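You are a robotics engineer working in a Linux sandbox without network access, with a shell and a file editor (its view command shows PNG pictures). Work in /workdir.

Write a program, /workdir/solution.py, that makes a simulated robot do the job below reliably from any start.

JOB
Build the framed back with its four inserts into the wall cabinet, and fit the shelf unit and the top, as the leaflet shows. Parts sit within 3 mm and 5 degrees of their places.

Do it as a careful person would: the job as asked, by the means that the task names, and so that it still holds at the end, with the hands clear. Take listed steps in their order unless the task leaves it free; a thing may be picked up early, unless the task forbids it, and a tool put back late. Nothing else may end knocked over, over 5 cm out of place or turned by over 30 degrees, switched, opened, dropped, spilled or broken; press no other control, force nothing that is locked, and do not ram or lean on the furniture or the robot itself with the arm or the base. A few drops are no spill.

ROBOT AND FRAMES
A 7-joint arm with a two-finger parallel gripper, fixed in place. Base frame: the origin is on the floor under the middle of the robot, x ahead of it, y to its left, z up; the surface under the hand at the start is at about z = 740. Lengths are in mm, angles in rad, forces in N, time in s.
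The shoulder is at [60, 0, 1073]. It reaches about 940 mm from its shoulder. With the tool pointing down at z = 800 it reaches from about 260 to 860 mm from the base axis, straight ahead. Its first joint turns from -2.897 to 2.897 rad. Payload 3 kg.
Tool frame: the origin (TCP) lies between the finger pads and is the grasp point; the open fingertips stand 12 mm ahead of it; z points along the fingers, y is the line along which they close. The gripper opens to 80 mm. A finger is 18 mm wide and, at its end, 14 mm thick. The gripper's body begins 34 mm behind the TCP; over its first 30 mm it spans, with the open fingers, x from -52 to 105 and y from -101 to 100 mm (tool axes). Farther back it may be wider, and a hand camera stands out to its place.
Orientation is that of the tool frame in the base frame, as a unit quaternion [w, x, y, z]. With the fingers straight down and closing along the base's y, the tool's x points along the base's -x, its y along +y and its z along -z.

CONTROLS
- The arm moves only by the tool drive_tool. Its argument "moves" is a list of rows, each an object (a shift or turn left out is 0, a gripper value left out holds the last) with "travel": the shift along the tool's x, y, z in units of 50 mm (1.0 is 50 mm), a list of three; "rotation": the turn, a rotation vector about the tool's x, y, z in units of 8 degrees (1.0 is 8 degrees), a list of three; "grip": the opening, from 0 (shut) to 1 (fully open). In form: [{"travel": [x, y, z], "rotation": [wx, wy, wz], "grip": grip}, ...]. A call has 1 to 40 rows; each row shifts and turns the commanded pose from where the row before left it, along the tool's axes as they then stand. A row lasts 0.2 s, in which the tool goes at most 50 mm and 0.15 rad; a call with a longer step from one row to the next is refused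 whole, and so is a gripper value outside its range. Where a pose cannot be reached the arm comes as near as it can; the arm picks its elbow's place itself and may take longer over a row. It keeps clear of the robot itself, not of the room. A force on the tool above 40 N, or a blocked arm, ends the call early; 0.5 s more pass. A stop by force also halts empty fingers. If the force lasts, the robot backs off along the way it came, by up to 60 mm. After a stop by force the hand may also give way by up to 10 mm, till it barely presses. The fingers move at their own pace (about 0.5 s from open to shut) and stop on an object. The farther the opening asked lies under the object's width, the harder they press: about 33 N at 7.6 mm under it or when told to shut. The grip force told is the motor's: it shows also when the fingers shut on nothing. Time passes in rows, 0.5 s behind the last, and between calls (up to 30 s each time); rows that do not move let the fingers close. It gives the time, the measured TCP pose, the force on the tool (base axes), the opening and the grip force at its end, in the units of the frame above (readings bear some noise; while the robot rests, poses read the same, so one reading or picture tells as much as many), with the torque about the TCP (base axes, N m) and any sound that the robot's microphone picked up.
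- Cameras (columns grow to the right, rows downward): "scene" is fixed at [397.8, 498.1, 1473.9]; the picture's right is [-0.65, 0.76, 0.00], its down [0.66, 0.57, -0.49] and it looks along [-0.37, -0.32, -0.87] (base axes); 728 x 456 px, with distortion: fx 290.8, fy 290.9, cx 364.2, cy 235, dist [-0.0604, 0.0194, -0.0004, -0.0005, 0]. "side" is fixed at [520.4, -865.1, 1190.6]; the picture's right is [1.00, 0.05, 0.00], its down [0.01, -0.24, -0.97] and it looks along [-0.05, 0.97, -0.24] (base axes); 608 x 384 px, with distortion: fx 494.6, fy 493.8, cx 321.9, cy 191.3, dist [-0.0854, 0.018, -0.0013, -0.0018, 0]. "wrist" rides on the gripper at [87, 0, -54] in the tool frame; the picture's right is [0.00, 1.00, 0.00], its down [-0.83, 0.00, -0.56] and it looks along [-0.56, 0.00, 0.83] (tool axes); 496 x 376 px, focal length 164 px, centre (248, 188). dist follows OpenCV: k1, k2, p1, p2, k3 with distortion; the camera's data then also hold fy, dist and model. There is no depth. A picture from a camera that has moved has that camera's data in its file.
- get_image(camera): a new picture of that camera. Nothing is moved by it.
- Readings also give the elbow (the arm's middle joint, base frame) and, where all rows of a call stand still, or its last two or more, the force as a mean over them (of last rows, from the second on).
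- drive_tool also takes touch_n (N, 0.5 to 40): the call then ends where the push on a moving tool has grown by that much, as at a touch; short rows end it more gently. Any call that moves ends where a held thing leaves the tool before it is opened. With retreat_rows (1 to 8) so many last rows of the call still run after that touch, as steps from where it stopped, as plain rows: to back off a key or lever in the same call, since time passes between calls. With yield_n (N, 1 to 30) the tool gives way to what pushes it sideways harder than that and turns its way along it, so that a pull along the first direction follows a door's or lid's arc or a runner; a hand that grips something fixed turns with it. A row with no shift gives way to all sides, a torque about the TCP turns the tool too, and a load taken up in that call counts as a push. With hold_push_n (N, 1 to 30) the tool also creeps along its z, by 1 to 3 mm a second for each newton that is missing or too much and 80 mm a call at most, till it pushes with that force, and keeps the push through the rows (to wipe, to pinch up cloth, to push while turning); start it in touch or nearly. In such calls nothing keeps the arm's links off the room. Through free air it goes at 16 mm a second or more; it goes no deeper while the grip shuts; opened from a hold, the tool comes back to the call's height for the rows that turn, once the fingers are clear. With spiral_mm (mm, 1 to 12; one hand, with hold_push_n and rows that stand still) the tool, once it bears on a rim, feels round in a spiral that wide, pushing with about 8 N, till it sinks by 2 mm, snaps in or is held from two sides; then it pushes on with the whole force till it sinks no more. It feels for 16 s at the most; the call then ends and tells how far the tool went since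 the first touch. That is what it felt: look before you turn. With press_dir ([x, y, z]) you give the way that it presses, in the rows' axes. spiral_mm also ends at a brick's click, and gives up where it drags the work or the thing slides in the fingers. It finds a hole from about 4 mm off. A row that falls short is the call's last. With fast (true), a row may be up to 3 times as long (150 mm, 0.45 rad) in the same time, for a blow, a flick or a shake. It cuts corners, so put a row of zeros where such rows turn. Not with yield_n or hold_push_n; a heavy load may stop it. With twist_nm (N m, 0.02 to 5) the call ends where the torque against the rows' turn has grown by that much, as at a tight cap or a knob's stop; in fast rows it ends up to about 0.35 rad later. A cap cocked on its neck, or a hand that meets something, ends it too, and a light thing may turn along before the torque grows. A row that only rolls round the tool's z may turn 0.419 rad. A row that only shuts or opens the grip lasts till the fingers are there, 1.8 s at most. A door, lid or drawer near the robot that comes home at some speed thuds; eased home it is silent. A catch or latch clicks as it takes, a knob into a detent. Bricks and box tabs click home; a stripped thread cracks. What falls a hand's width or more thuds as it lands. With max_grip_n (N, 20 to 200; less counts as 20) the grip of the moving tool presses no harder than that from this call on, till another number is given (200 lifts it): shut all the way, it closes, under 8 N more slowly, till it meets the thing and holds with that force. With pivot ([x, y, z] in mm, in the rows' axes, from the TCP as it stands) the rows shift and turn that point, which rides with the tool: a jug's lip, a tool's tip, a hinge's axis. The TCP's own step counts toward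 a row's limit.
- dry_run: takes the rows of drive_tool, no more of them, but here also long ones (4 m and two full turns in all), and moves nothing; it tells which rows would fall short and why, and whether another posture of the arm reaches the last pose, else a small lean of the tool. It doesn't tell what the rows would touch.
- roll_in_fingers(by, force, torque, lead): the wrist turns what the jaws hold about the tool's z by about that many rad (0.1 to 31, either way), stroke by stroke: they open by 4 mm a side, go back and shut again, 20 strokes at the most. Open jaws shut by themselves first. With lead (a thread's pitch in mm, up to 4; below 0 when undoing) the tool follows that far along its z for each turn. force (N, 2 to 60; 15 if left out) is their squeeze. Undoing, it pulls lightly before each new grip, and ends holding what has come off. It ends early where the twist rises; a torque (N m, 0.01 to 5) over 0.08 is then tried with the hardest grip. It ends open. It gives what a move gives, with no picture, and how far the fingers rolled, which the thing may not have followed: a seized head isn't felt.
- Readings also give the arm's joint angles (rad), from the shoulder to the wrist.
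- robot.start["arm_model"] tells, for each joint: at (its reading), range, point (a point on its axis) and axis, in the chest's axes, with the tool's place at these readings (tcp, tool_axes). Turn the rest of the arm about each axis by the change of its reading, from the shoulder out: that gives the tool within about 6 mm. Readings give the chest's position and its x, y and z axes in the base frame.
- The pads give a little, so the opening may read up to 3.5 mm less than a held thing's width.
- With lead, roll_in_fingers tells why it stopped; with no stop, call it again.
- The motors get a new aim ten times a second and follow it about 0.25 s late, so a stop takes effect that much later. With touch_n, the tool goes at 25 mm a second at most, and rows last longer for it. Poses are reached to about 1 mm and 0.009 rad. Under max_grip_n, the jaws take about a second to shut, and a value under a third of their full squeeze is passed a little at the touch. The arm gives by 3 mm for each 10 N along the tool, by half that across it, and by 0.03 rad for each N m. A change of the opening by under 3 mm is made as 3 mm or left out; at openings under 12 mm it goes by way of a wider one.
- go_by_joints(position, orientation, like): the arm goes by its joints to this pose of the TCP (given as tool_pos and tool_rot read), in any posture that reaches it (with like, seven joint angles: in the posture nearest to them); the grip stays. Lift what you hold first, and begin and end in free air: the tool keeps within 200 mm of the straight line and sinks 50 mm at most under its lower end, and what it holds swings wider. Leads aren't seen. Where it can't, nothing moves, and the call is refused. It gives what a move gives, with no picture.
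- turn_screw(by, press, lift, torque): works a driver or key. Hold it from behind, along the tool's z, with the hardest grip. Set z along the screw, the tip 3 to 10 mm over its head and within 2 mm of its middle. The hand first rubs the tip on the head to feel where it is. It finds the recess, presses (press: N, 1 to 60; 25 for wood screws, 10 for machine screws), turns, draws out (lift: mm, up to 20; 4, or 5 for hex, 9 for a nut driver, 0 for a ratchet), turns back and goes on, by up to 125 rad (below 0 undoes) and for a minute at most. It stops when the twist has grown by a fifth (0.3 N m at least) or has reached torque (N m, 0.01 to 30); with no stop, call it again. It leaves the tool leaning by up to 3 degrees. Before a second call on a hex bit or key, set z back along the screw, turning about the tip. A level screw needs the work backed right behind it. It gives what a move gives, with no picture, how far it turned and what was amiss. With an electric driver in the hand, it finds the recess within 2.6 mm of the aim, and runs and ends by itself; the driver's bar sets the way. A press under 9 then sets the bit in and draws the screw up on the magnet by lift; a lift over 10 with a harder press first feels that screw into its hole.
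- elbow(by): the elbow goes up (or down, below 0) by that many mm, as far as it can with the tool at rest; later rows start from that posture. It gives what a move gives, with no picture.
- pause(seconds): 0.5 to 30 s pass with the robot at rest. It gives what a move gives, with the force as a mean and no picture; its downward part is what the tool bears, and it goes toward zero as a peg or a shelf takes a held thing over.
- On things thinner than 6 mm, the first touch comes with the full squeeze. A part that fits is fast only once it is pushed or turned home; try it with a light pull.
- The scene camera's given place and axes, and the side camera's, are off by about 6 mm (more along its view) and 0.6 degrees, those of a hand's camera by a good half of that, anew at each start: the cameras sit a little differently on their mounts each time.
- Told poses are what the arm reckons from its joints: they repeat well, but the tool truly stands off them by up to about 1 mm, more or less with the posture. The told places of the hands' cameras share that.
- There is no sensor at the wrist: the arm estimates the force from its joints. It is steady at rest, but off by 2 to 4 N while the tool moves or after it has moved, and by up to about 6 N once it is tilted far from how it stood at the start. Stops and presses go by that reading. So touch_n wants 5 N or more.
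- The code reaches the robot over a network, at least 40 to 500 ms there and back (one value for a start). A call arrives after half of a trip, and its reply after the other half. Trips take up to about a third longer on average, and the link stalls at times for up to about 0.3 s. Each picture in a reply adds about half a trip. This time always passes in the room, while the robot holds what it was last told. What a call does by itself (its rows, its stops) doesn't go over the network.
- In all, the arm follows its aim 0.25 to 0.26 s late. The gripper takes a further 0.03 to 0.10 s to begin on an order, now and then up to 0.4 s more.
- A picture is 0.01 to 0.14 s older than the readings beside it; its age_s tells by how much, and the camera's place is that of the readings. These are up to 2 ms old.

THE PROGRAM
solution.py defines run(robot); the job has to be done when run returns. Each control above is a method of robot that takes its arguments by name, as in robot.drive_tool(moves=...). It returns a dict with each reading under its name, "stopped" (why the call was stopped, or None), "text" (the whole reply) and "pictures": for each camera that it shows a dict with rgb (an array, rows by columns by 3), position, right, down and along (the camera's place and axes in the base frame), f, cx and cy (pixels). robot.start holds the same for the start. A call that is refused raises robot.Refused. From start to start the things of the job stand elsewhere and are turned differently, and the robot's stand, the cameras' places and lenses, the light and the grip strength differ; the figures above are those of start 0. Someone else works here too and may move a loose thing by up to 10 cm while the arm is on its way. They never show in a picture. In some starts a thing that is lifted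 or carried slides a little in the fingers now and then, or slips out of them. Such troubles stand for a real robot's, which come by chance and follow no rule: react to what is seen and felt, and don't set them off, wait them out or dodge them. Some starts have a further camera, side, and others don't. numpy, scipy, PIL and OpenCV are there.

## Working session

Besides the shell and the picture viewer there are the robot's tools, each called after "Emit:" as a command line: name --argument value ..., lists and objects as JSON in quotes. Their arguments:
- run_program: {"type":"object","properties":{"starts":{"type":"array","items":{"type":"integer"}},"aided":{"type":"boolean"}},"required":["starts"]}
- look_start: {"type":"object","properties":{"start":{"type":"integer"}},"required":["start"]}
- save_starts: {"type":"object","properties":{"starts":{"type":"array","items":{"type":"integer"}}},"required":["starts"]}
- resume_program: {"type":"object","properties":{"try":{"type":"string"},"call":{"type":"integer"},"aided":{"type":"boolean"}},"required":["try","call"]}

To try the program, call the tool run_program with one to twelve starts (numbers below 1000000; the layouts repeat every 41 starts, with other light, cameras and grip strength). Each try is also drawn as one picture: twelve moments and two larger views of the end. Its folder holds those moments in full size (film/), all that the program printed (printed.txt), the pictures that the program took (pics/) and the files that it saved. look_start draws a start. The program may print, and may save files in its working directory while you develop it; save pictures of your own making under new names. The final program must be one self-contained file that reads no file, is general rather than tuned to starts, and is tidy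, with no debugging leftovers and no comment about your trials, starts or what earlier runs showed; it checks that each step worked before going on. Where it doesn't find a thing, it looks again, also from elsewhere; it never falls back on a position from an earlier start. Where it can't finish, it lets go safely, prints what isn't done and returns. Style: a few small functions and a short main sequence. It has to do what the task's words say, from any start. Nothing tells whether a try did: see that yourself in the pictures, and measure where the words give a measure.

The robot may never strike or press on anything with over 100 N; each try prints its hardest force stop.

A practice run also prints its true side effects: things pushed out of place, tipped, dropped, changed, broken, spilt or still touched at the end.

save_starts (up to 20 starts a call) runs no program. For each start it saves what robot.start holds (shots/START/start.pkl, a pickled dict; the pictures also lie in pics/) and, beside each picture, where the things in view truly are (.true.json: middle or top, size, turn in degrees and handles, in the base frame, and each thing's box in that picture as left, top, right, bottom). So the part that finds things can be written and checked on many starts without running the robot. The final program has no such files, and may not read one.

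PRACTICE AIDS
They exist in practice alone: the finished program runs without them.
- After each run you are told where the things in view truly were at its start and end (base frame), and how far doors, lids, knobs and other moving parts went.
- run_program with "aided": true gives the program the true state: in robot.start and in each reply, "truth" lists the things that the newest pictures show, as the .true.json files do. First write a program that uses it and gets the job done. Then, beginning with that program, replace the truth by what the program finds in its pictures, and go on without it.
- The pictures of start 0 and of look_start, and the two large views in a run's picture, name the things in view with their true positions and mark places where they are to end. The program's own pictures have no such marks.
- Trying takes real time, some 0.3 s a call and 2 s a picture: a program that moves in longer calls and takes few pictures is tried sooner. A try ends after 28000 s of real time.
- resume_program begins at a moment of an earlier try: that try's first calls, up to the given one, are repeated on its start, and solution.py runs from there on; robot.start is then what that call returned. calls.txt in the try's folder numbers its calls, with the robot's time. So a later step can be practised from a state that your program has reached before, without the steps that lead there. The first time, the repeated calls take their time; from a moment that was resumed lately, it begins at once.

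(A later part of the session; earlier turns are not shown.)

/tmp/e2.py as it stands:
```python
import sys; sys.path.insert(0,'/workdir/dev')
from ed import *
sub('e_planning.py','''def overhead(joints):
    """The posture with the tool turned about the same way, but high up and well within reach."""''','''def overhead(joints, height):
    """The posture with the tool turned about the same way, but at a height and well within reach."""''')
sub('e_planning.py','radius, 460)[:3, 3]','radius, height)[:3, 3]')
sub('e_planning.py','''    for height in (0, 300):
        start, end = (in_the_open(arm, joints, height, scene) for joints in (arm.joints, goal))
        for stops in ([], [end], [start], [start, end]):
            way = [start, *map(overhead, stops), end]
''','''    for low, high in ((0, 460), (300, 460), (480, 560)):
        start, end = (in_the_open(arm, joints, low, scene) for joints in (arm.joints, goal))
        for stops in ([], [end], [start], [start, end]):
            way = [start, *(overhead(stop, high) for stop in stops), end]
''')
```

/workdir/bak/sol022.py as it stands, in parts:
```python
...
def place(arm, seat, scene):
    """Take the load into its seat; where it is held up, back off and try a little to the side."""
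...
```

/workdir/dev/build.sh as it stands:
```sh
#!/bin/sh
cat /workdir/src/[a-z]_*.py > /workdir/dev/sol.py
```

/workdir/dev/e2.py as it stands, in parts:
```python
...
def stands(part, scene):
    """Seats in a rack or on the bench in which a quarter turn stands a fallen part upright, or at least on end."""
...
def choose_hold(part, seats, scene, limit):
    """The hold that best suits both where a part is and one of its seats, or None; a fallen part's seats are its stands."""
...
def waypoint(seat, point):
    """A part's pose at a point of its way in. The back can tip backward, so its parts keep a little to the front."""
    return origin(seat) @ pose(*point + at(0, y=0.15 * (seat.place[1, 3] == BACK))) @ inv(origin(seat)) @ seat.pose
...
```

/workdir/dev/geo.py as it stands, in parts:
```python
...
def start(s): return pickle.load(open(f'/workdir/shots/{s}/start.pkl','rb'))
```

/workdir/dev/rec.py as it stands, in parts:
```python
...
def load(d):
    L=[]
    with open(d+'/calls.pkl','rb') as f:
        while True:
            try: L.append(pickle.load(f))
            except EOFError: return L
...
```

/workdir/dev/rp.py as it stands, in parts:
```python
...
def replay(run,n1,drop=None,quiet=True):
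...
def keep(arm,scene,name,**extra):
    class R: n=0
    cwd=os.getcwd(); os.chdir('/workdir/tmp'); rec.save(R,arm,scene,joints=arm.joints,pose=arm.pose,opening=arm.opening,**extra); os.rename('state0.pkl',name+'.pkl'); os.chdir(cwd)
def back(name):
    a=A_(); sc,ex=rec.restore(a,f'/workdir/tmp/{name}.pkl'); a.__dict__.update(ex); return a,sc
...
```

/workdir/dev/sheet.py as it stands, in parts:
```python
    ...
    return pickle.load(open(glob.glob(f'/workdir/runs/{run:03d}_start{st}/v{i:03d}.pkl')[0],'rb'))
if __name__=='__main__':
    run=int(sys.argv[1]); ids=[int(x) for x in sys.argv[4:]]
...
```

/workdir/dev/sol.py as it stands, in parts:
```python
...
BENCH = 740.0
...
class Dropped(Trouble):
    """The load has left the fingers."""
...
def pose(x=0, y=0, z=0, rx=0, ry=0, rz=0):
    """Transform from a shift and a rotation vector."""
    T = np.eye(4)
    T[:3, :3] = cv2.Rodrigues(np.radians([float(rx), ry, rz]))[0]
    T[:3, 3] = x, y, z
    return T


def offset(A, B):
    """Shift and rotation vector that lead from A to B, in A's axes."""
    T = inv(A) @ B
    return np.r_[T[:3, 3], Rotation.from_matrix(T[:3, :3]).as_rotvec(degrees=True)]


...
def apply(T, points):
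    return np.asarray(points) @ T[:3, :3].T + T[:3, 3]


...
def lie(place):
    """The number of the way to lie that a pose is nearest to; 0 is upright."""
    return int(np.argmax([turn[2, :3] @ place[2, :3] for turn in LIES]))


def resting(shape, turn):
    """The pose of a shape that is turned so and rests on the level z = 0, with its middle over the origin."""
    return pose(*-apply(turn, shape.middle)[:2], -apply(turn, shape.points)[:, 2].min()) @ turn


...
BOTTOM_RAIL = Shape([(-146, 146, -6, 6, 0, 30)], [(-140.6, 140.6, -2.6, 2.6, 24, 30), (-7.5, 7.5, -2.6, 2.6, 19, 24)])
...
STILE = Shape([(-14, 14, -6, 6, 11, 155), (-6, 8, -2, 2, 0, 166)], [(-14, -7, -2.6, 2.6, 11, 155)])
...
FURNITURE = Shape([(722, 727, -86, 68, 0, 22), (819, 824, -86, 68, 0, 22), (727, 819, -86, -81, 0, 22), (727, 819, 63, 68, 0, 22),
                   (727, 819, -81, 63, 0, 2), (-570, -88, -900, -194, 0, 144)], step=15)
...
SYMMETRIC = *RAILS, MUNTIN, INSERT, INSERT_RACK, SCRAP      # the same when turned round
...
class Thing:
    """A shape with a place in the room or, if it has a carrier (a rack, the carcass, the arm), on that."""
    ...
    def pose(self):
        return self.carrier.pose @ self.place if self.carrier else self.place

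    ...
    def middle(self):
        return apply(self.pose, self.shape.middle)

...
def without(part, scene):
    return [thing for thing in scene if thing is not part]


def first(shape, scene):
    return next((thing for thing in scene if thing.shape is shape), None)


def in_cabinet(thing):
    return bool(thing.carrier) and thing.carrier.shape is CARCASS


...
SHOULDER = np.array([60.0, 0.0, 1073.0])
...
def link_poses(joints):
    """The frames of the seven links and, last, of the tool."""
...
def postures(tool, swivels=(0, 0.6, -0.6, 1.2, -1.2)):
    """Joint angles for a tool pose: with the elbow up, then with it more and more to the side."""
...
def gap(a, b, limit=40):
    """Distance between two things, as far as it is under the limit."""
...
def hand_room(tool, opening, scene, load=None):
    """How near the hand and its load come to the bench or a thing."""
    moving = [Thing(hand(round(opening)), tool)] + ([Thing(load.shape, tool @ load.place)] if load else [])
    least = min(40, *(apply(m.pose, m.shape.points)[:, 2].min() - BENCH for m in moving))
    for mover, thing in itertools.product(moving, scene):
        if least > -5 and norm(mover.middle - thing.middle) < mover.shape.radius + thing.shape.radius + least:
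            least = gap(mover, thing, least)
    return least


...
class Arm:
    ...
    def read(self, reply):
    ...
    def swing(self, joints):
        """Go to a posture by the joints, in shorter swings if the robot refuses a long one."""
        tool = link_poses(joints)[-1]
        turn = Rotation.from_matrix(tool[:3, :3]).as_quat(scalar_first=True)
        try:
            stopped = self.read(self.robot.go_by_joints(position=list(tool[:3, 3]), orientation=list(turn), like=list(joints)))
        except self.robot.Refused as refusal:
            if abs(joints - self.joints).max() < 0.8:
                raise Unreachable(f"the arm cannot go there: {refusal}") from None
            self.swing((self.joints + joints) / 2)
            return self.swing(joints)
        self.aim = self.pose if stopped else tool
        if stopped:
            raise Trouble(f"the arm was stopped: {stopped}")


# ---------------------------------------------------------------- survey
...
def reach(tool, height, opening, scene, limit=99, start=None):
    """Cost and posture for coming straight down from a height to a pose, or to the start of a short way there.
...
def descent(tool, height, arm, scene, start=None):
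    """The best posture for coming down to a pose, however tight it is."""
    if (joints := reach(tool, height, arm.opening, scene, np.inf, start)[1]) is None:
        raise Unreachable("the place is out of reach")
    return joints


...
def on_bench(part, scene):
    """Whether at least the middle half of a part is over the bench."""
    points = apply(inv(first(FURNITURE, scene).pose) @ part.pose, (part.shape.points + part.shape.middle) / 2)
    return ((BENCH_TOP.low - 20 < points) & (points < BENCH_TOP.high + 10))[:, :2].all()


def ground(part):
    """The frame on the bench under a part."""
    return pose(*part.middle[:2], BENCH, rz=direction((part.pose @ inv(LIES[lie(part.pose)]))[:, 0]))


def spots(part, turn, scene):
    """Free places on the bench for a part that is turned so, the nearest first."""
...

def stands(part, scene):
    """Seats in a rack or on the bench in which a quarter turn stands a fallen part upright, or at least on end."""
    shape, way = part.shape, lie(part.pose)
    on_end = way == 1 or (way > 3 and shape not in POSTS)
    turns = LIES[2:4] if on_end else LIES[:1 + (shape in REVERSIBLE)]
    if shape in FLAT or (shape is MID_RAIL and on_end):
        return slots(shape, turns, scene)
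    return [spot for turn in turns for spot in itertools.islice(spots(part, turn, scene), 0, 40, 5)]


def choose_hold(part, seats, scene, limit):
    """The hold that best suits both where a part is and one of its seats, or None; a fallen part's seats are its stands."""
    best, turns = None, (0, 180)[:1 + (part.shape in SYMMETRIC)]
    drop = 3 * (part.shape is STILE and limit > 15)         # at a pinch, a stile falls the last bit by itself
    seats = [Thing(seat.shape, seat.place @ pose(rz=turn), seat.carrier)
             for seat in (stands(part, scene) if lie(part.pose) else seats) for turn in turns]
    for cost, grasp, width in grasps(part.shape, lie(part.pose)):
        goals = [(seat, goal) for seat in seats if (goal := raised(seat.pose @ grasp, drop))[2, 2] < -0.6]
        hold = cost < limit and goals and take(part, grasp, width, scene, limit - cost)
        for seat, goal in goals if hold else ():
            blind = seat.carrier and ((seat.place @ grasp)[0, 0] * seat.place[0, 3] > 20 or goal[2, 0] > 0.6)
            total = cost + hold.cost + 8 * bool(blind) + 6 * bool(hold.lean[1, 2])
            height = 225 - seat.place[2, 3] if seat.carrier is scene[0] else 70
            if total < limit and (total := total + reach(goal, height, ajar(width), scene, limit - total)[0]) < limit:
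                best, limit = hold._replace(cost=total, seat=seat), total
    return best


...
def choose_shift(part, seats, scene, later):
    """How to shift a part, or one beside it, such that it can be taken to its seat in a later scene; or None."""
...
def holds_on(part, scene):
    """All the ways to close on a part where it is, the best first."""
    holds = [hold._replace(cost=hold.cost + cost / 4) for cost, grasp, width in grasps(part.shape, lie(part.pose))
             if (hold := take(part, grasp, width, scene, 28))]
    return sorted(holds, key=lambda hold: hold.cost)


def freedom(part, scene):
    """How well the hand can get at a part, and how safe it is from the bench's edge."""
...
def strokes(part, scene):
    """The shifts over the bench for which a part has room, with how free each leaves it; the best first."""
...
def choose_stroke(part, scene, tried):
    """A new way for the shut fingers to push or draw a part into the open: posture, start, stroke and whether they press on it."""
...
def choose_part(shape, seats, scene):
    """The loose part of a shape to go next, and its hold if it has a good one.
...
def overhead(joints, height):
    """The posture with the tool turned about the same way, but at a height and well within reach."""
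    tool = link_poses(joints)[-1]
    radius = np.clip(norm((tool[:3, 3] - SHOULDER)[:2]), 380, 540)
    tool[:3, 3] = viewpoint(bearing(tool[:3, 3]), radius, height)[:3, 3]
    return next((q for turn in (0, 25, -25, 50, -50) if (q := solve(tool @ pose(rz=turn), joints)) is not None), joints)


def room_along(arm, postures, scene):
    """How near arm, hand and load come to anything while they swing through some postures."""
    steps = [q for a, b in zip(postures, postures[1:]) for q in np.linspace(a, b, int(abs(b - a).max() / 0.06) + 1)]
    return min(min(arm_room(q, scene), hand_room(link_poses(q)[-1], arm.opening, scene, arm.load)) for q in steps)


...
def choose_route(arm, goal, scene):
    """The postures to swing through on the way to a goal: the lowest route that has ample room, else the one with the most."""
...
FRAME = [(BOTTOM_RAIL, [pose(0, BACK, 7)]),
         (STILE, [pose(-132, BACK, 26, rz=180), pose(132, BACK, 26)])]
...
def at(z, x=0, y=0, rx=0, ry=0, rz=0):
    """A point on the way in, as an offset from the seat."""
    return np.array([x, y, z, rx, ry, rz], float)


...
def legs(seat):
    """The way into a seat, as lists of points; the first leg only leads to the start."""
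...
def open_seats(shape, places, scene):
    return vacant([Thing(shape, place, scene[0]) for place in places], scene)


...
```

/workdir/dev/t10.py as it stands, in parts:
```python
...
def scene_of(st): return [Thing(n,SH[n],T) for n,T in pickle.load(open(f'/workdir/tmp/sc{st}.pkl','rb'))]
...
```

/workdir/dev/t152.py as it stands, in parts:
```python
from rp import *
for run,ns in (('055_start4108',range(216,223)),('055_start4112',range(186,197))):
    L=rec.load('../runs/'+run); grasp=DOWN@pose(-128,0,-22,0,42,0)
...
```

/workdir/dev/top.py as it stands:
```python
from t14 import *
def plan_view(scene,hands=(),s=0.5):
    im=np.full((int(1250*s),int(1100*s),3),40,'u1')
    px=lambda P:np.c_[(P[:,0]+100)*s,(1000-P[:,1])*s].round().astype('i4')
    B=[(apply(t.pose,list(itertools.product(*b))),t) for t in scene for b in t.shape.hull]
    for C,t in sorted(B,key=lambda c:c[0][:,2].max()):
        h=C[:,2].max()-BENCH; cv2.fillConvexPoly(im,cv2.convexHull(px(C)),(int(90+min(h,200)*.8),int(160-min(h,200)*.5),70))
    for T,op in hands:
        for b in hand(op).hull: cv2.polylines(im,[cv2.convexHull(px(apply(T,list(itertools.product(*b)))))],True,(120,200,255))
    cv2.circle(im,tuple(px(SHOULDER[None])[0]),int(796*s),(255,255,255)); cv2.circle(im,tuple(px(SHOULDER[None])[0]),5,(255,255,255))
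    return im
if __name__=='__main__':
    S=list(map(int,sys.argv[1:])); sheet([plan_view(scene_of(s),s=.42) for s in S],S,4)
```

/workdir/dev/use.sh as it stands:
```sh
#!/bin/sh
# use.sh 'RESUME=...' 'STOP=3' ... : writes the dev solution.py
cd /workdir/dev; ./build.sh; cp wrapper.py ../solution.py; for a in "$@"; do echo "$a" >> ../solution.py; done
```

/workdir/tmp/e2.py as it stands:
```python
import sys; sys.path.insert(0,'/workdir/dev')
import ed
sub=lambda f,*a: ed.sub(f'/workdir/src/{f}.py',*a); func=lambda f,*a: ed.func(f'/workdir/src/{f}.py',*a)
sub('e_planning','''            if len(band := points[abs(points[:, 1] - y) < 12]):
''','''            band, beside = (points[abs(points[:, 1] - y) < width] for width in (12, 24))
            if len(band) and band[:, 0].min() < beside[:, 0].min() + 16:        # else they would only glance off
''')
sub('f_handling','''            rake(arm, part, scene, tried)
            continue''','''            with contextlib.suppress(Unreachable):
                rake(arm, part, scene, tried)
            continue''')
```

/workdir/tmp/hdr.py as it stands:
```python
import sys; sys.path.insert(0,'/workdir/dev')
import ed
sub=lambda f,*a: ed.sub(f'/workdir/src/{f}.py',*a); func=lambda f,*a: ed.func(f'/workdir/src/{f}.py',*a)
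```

View /workdir/tmp/a.png

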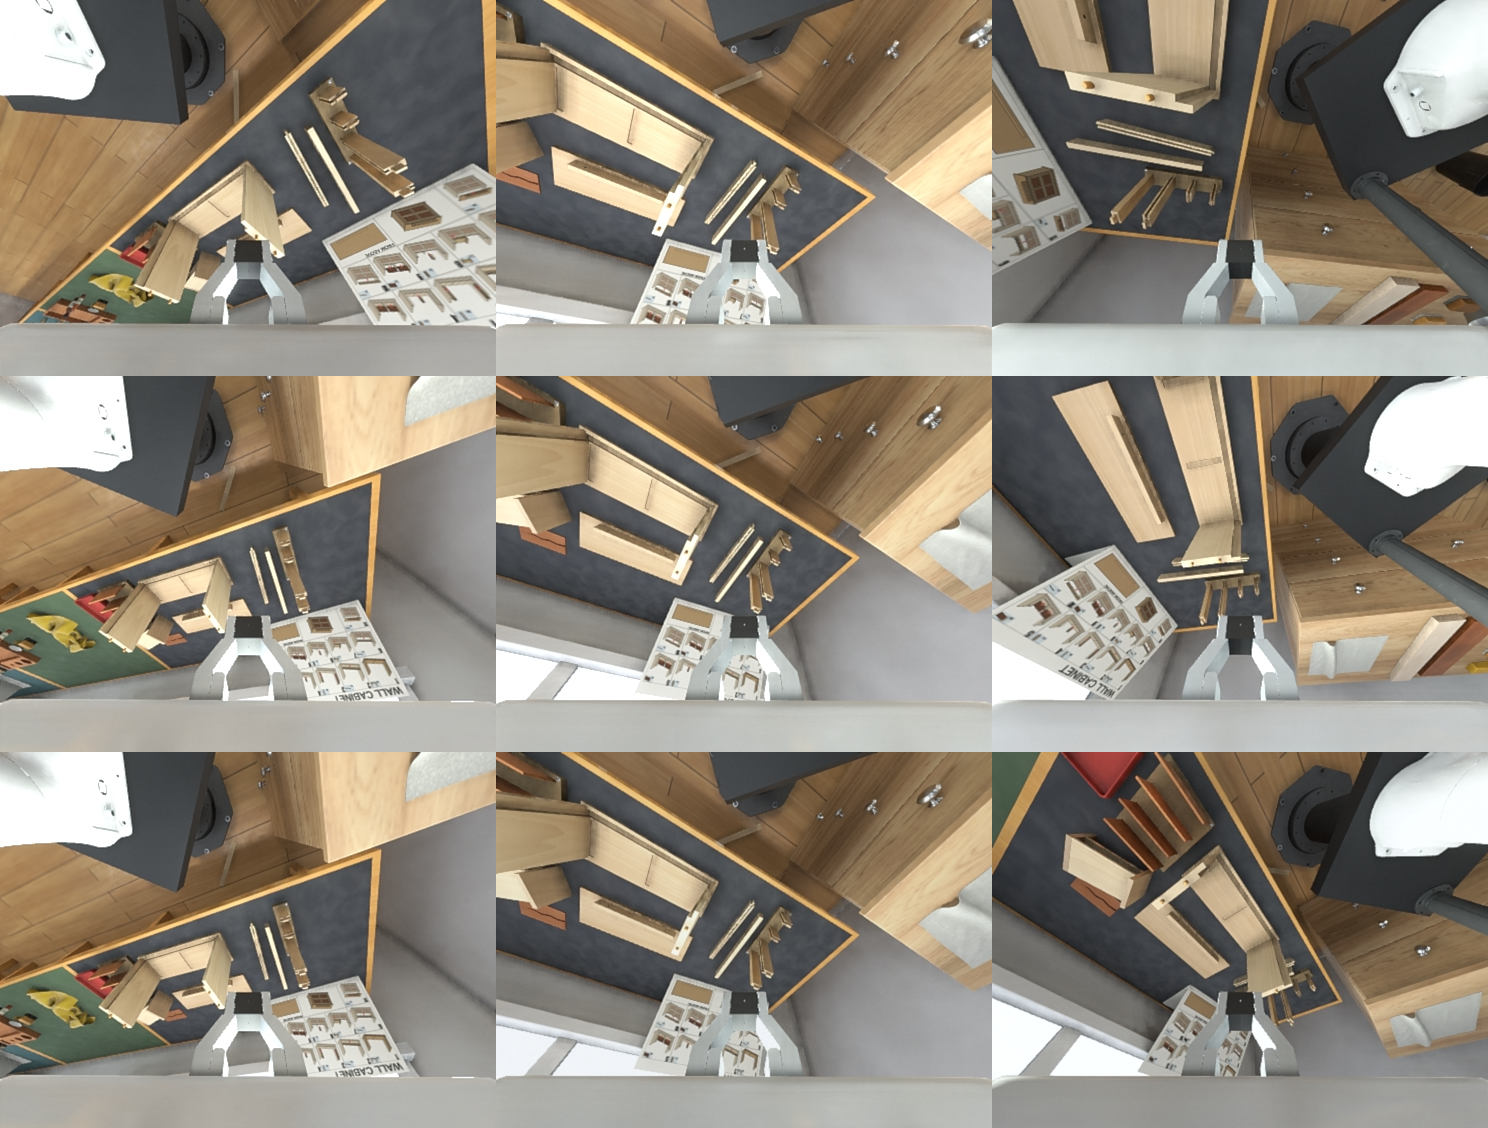

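```bash
cd /workdir/dev && cat > t153.py <<'E'
from rp import *
import rp
def replay2(run,n1,quiet=True):
    """replay with the 'behind' practice drop"""
    f0=sol.fetch; done=[]
    def clumsy(arm,shape,seats,scene):
        seat=f0(arm,shape,seats,scene)
        if not done:
            done.append(1)
            def slide(*t,**kw):
                if kw.get('step')!=25: return Arm.slide(arm,*t,**kw)
                del arm.slide; arm.read(arm.robot.drive_tool())
                load,arm.load=arm.load,None
                for _ in range(3): arm.read(arm.robot.drive_tool())
                arm.aim=arm.pose; arm.load=load; raise Dropped()
            arm.slide=slide
        return seat
    sol.fetch=clumsy
    try: return replay(run,n1,quiet=quiet)
    finally: sol.fetch=f0
if __name__=='__main__':
    for run,n in (('055_start4108',216),('055_start4112',186),('055_start4137',180)):
        arm,scene=replay2(run,n); keep(arm,scene,'s'+run[-4:]); print(run,arm.robot.n)
E
time python t153.py
```

```text
== state 0
055_start4108 216
== state 0
055_start4112 186
== state 0
055_start4137 180trouble the hand cannot get at the bottom rail

real	3m45.786s
user	3m45.302s
sys	0m1.308s
```

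```bash
cd /workdir && (cat tmp/hdr.py; cat <<'E'
sub('c_arm','''    """How near the hand and its load come to the bench or a thing."""''','''    """How near the hand and its load come to the bench, the robot's column or a thing."""''')
sub('c_arm','''    least = min(40, *(apply(m.pose, m.shape.points)[:, 2].min() - BENCH for m in moving))
''','''    points = np.concatenate([apply(mover.pose, mover.shape.points) for mover in moving])
    least = min(40, points[:, 2].min() - BENCH, np.hypot(*(points - SHOULDER).T[:2]).min() - 100)
''')
sub('c_arm','''        self.aim = self.pose if stopped else tool
        if stopped:
''','''        self.aim = self.pose if stopped else tool
        if stopped and "left the tool" in stopped:      # the next reading tells whether the load is gone or has only slid
            return self.swing(joints)
        if stopped:
''')
sub('e_planning','''380, 540)''','''460, 540)''')
E
) > tmp/e2.py; python3 tmp/e2.py; dev/build.sh; cd dev; cat > t154.py <<'E'
from rp import *
for name in ('s4108','s4112'):
    arm,scene=back(name); part=Thing(BOTTOM_RAIL,arm.home.pose)
    hold=choose_hold(part,[],scene,15); print(hold.cost, offset(hold.grasp,inv(arm.load.place)))
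    seat=hold.seat; grasp=inv(arm.load.place)
    q=descent(seat.pose@grasp,45,arm,scene,waypoint(seat,at(26))@grasp)
    t=time.time(); route=choose_route(arm,q,scene); print(name, route and (room_along(arm,route,scene),[link_poses(j)[-1][:3,3].round().tolist() for j in route]), time.time()-t)
arm,scene=back('s4137'); part=first(BOTTOM_RAIL,scene); sc=without(part,scene)
print(offset(scene[0].pose,part.pose), part.middle, lie(part.pose), [(t.name,round(gap(part,t,200))) for t in sc], on_bench(part,sc), apply(inv(first(FURNITURE,sc).pose),part.middle))
print(len(holds_on(part,sc)), freedom(part,sc), len(strokes(part,sc)), len(stands(part,sc)))
cv2.imwrite('../tmp/a.png',plan_view(scene,s=0.7))
E
time python t154.py
```

```text
Traceback (most recent call last):
  File "/workdir/dev/t154.py", line 4, in <module>
    hold=choose_hold(part,[],scene,15); print(hold.cost, offset(hold.grasp,inv(arm.load.place)))
                                              ^^^^^^^^^
AttributeError: 'NoneType' object has no attribute 'cost'

real	0m1.268s
user	0m1.198s
sys	0m0.056s
```

View /workdir/runs/055_start4137/film.png

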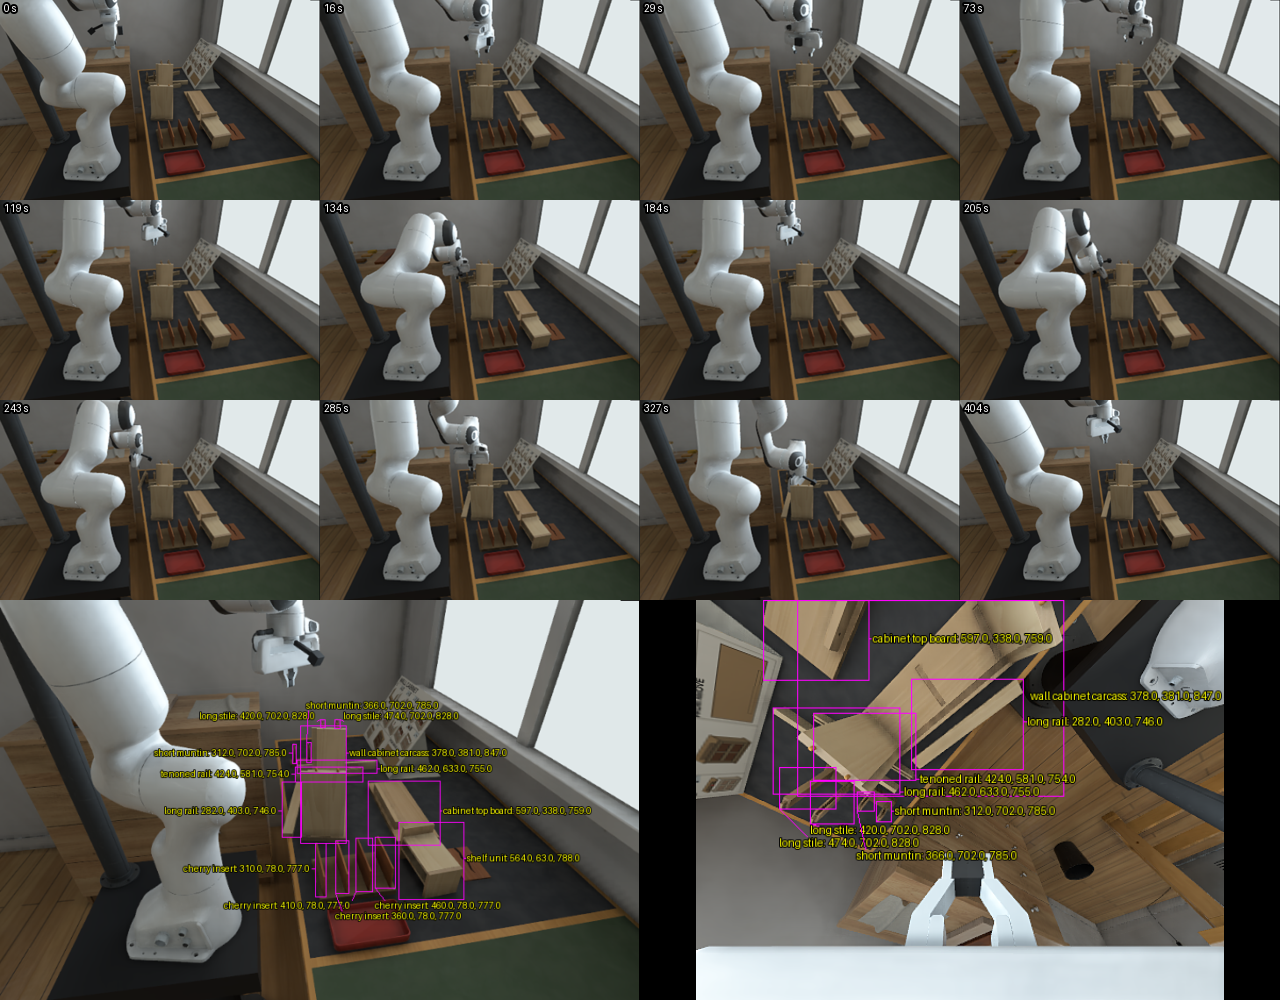

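```bash
cd /workdir/dev; sed -i 's/hold=choose_hold(part,\[\],scene,15)/hold=choose_hold(part,[],scene,28)/' t154.py; sed -i 's/    hold=choose_hold/    print(lie(part.pose),part.middle,len(stands(part,scene)));hold=choose_hold/' t154.py; time python t154.py
```

```text
3 [270.14 276.8  885.61] 3Traceback (most recent call last):
  File "/workdir/dev/t154.py", line 4, in <module>
    print(lie(part.pose),part.middle,len(stands(part,scene)));hold=choose_hold(part,[],scene,28); print(hold.cost, offset(hold.grasp,inv(arm.load.place)))
                                                                                                        ^^^^^^^^^
AttributeError: 'NoneType' object has no attribute 'cost'

real	0m1.751s
user	0m1.678s
sys	0m0.052s
```

```bash
cd /workdir/dev; cat > t155.py <<'E'
from rp import *
arm,scene=back('s4108'); part=Thing(BOTTOM_RAIL,arm.home.pose); grasp=inv(arm.load.place)
print(hand_room(part.pose@grasp,17,scene), reach(part.pose@grasp,90,17,scene), list(postures(part.pose@grasp)))
for s in stands(part,scene):
    for t in (0,180):
        g=s.pose@pose(rz=t)@grasp; print(s.middle,g[2,2],hand_room(g,17,scene),reach(g,70,17,scene))
arm,scene=back('s4137'); part=first(BOTTOM_RAIL,scene); sc=without(part,scene)
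print(offset(scene[0].pose,part.pose), part.middle, lie(part.pose), [(t.name,round(gap(part,t,200))) for t in sc], on_bench(part,sc), apply(inv(first(FURNITURE,sc).pose),part.middle))
print(len(holds_on(part,sc)), freedom(part,sc), len(strokes(part,sc)), len(stands(part,sc)))
print([s.middle.round().tolist() for s in stands(part,sc)], len(list(spots(part,LIES[lie(part.pose)],sc))))
for h in holds_on(part,sc): print(round(h.cost,1),offset(DOWN,inv(ground(part))@part.pose@h.grasp),offset(np.eye(4),h.lean))
cv2.imwrite('../tmp/a.png',plan_view(scene,s=0.7))
E
time python t155.py
```

```text
10.902728137924191 (np.float64(4.813260633070994), array([ 1.81, -0.24, -0.55,  2.24, -0.52,  1.87, -3.6 ])) [array([ 1.19, -0.1 ,  0.01,  2.37, -0.45,  1.6 , -3.61]), array([ 1.8 , -0.11, -0.59,  2.36, -0.49,  1.63, -3.56])]
[270.14 276.8  755.  ] -0.7427241172648221 -13.091705215861396 (inf, None)
[270.14 276.8  755.  ] -0.7427241172648221 -1.8657664558655114 (inf, None)
[378.2 139.6 755. ] -0.7427241172648221 -23.603908397518467 (inf, None)
[378.2 139.6 755. ] -0.7427241172648221 6.8132068143260085 (inf, None)
[474.22 366.11 755.  ] -0.7427241172648221 -7.683421922175057 (inf, None)
[474.22 366.11 755.  ] -0.7427241172648221 -16.4122169924512 (inf, None)
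[   0.58  -84.14    7.63   -0.44 -126.9   127.08] [282.49 402.04 747.45] 5 [('carcass', 23), ('leaflet', 200), ('top', 200), ('shelf unit', 200), ('insert rack', 118), ('insert', 129), ('insert', 154), ('insert', 189), ('insert', 200), ('post rack', 131), ('muntin', 141), ('muntin', 150), ('stile', 169), ('stile', 200), ('middle rail', 22), ('top rail', 85), ('split insert', 200), ('furniture', 200)] True [ 298.82 -111.69    8.18]
26 -57.83652462663374 3 16
[[282.0, 402.0, 886.0], [291.0, 436.0, 886.0], [266.0, 334.0, 886.0], [266.0, 334.0, 886.0], [274.0, 517.0, 886.0], [291.0, 436.0, 886.0], [274.0, 517.0, 886.0], [265.0, 478.0, 886.0], [282.0, 402.0, 886.0], [291.0, 436.0, 886.0], [266.0, 334.0, 886.0], [266.0, 334.0, 886.0], [274.0, 517.0, 886.0], [291.0, 436.0, 886.0], [274.0, 517.0, 886.0], [265.0, 478.0, 886.0]] 1
1.5 [  0.    -0.   -15.85  -0.02  -0.02  -0.  ] [0. 0. 0. 0. 0. 0.]
1.5 [  0.    -0.   -15.85  -0.04   0.03 180.  ] [0. 0. 0. 0. 0. 0.]
1.7 [  0.    -0.   -18.2   -0.02  19.98  -0.  ] [0. 0. 0. 0. 0. 0.]
2.0 [-81.    -0.   -15.88  -0.02  -0.02  -0.  ] [0. 0. 0. 0. 0. 0.]
2.0 [-81.    -0.   -15.88  -0.04   0.03 180.  ] [0. 0. 0. 0. 0. 0.]
2.2 [ 81.    -0.   -18.17  -0.02  19.98  -0.  ] [0. 0. 0. 0. 0. 0.]
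2.4 [101.    -0.   -18.16  -0.02  19.98  -0.  ] [0. 0. 0. 0. 0. 0.]
2.9 [-101.     -0.    -15.89   -0.04    0.03  180.  ] [0. 0. 0. 0. 0. 0.]
3.2 [ -81.     -0.    -18.23   31.29   -0.03 -177.26] [0. 0. 0. 0. 0. 0.]
3.3 [ 81.    -0.   -15.81  -0.02  -0.02  -0.  ] [0. 0. 0. 0. 0. 0.]
3.3 [-101.     -0.    -18.24   31.29   -0.03 -177.26] [0. 0. 0. 0. 0. 0.]
3.5 [-124.     -0.    -18.25   31.29   -0.03 -177.26] [0. 0. 0. 0. 0. 0.]
3.9 [138.    -0.   -18.73  -0.02  41.98  -0.01] [0. 0. 0. 0. 0. 0.]
3.9 [124.    -0.   -18.73  -0.02  41.98  -0.01] [0. 0. 0. 0. 0. 0.]
4.1 [101.    -0.   -18.74  -0.02  41.98  -0.01] [0. 0. 0. 0. 0. 0.]
4.1 [ 81.    -0.   -18.75  -0.02  41.98  -0.01] [0.  1.5 0.  0.  0.  0. ]
4.1 [ 81.    -0.   -15.81  -0.04   0.03 180.  ] [0. 0. 0. 0. 0. 0.]
4.2 [-101.     -0.    -18.83   64.54   -0.03 -168.03] [0. 0. 0. 0. 0. 0.]
4.4 [ -81.     -0.    -18.82   64.54   -0.03 -168.03] [0. 0. 0. 0. 0. 0.]
4.5 [-138.     -0.    -18.84   64.54   -0.03 -168.03] [0. 0. 0. 0. 0. 0.]
4.6 [-124.     -0.    -18.84   64.54   -0.03 -168.03] [0. 0. 0. 0. 0. 0.]
5.1 [101.    -0.   -15.8   -0.04   0.03 180.  ] [0. 0. 0. 0. 0. 0.]
5.7 [   0.     -0.    -18.2    31.29   -0.03 -177.26] [0. 0. 0. 0. 0. 0.]
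8.1 [-101.     -0.    -15.89   -0.02   -0.02   -0.  ] [0. 0. 0. 0. 0. 0.]
9.1 [124.    -0.   -18.15  -0.02  19.98  -0.  ] [0. 0. 0. 0. 0. 0.]
17.5 [  0.    -0.   -18.79  -0.02  41.98  -0.01] [0. 0. 0. 9. 0. 0.]
real	0m4.558s
user	0m4.469s
sys	0m0.088s
```

View /workdir/tmp/a.png

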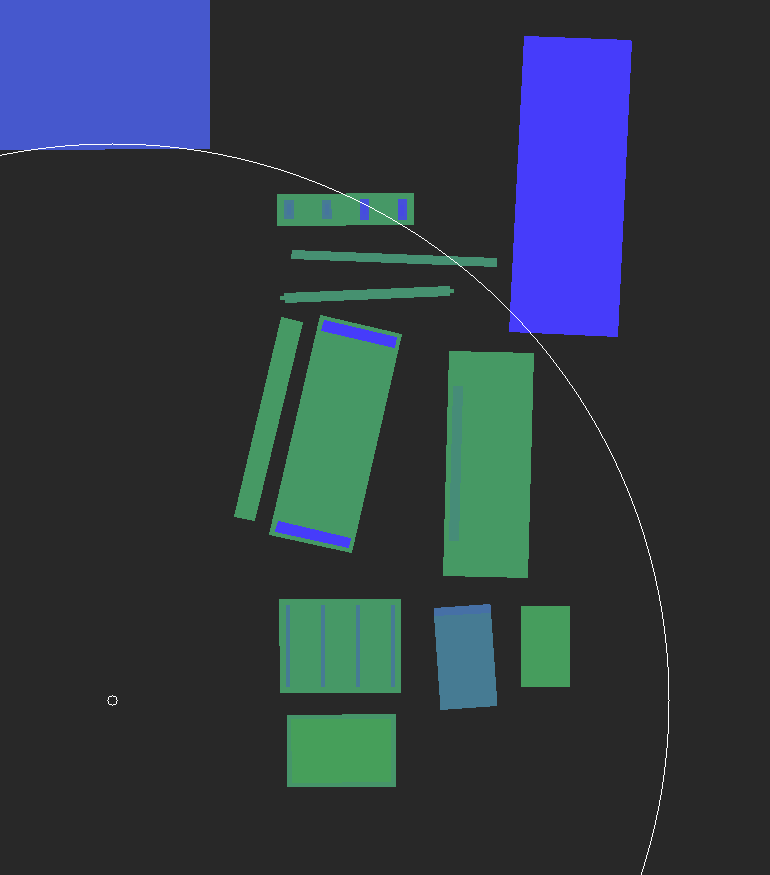

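```bash
cd /workdir && (cat tmp/hdr.py; cat <<'E'
sub('e_planning','''def stands(part, scene):
    """Seats in a rack or on the bench in which a quarter turn stands a fallen part upright, or at least on end."""''','''def stands(part, scene, anywhere):
    """Seats in a rack or on the bench, nearby or anywhere, in which a quarter turn stands a fallen part upright or on end."""''')
sub('e_planning','''    return [spot for turn in turns for spot in itertools.islice(spots(part, turn, scene), 0, 40, 5)]
''','''    found = [spot for turn in turns for spot in itertools.islice(spots(part, turn, scene), None if anywhere else 40)]
    return found[::1 + len(found) // (80 if anywhere else 17)]
''')
sub('e_planning','''    best, turns = None, (0, 180)[:1 + (part.shape in SYMMETRIC)]
    drop = 3 * (part.shape is STILE and limit > 15)         # at a pinch, a stile falls the last bit by itself
''','''    best, turns, at_a_pinch = None, (0, 180)[:1 + (part.shape in SYMMETRIC)], limit > 15
    drop = 3 * (part.shape is STILE and at_a_pinch)         # a stile can fall the last bit by itself
''')
sub('e_planning','''(stands(part, scene) if''','''(stands(part, scene, at_a_pinch) if''')
E
) > tmp/e2.py; python3 tmp/e2.py; dev/build.sh; cd dev; grep -n "stands(" sol.py; cat > t156.py <<'E'
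"""Plan-only chain: stand a fallen rail up."""
from rp import *
def chain(arm,scene,shape,seats,log=print):
    tried=[]
    for k in range(8):
        t=time.time(); part,hold=choose_part(shape,seats,scene)
        later=[x for x in scene if x.shape is not shape or in_cabinet(x)]
        if not hold and not part.carrier and (plan:=choose_shift(part,seats,scene,later)):
            log('  shift',plan[0].name,plan[2].middle.round(),plan[3],'%.0fs'%(time.time()-t)); plan[0].place=plan[2].pose; continue
        hold=hold or choose_hold(part,seats,without(part,scene),28)
        if not hold:
            plan=choose_stroke(part,without(part,scene),tried)
            log('  rake',plan and plan[2:],'%.0fs'%(time.time()-t))
            if not plan: return 'no way'
            tried.append(plan); part.place=pose(*plan[2])@part.pose; continue
        seat=hold.seat; scene.remove(part); arm.joints=hold.joints; arm.pose=link_poses(hold.joints)[-1]; arm.opening=hold.width
        arm.load=Thing(shape,inv(hold.grasp),arm); start=legs(seat)[0][0]
        height = max(40, 240 - seat.place[2, 3] - start[2]) if in_cabinet(seat) else 25
        try: q=descent(seat.pose@hold.grasp,height+20,arm,scene,waypoint(seat,start)@hold.grasp)
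        except Unreachable: return 'no descent'
        route=choose_route(arm,q,scene)
        log('  hold %.1f'%hold.cost,'->',lie(seat.pose),seat.middle.round(),route and (round(room_along(arm,route,scene)),len(route)),'%.0fs'%(time.time()-t))
        if not route: return 'no route'
        arm.load=None
        if in_cabinet(seat): return 'ok'
        scene.append(Thing(shape,seat.place,seat.carrier))
    return 'too long'
if __name__=='__main__':
  for name in sys.argv[1:]:
    arm,scene=back(name)
    if arm.load: scene.append(Thing(BOTTOM_RAIL,arm.home.pose)); arm.load=None
    print(name); print(chain(arm,scene,BOTTOM_RAIL,open_seats(*FRAME[0],scene)))
E
(python t156.py s4108 s4112 > ../tmp/o1.txt 2>&1 &  python t156.py s4137 s541 > ../tmp/o2.txt 2>&1; wait; cat ../tmp/o1.txt ../tmp/o2.txt)
```

```text
1021:def stands(part, scene, anywhere):
1037:             for seat in (stands(part, scene, at_a_pinch) if lie(part.pose) else seats) for turn in turns]
s4108
  hold 4.0 -> 0 [264. 440. 755.] (27, 2) 1s
  shift bottom rail [239. 416. 755.] 0.5 7s
  hold 9.8 -> 0 [351. 265. 761.] (40, 2) 1s
ok
s4112
  hold 3.9 -> 0 [208. 324. 755.] (40, 4) 3s
  hold 4.7 -> 0 [345. 312. 761.] (28, 2) 1s
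ok
s4137
  hold 4.7 -> 3 [265. 632. 886.] (34, 2) 75s
  hold 0.7 -> 0 [325. 797. 755.] (40, 2) 1s
  rake (array([-17.14, -31.66,  -0.  ]), True) 87s
  rake (array([17.14, 31.66,  0.  ]), False) 75s
  rake (array([-17.14, -31.66,  -0.  ]), True) 89s
  rake (array([24.75, 26.15,  0.  ]), False) 73s
  rake (array([30.67, 18.85,  0.  ]), False) 85s
  shift bottom rail [287. 730. 755.] 50 27s
too long
s541
  rake (array([-17.56,  31.43,   0.  ]), False) 5s
  hold 10.3 -> 2 [278. 244. 886.] (27, 2) 1s
  shift bottom rail [254. 270. 886.] 0.5 6s
  hold 3.8 -> 0 [254. 270. 755.] (36, 2) 1s
  hold 5.2 -> 0 [351. 264. 761.] (31, 2) 1s
ok
```

```bash
cd /workdir/dev; cat > t157.py <<'E'
from t156 import *
dice=np.random.default_rng(int(sys.argv[1]))
for s in range(int(sys.argv[1])%2,40,2):
    try: scene=scene_of(s)
    except Exception: continue
    part=first(BOTTOM_RAIL,scene); arm=A_()
    for _ in range(50):
        part.place=scene[0].pose@pose(dice.uniform(-8,8),dice.uniform(-110,-77),rz=dice.uniform(-6,6))@resting(BOTTOM_RAIL,LIES[dice.integers(4,6)])
        if min(gap(part,t) for t in without(part,scene))>0.5 and on_bench(part,scene): break
    else: print(s,'no place'); continue
    lines=[]; t=time.time()
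    r=chain(arm,scene,BOTTOM_RAIL,open_seats(*FRAME[0],scene),lambda *a:lines.append(' '.join(map(str,a))))
    print(s,r,len(lines),'%.0fs'%(time.time()-t),flush=True)
    if r!='ok': print('\n'.join(lines),flush=True)
E
export OMP_NUM_THREADS=1; (timeout 1500 python t157.py 0 > ../tmp/o1.txt 2>&1 &) ; (timeout 1500 python t157.py 1 > ../tmp/o2.txt 2>&1 &); cd ..; dev/use.sh 'STOP=1' 'DROPS=lambda s:{0:"behind"}'; sleep 45; cat tmp/o1.txt tmp/o2.txt
```

```text
0 ok 6 14s
2 ok 4 7s
4 ok 3 2s
6 ok 5 12s
8 ok 4 5s
10 ok 3 2s
1 ok 4 8s
3 ok 4 8s
5 ok 3 3s
7 ok 3 2s
9 ok 3 2s
11 ok 4 20s
```

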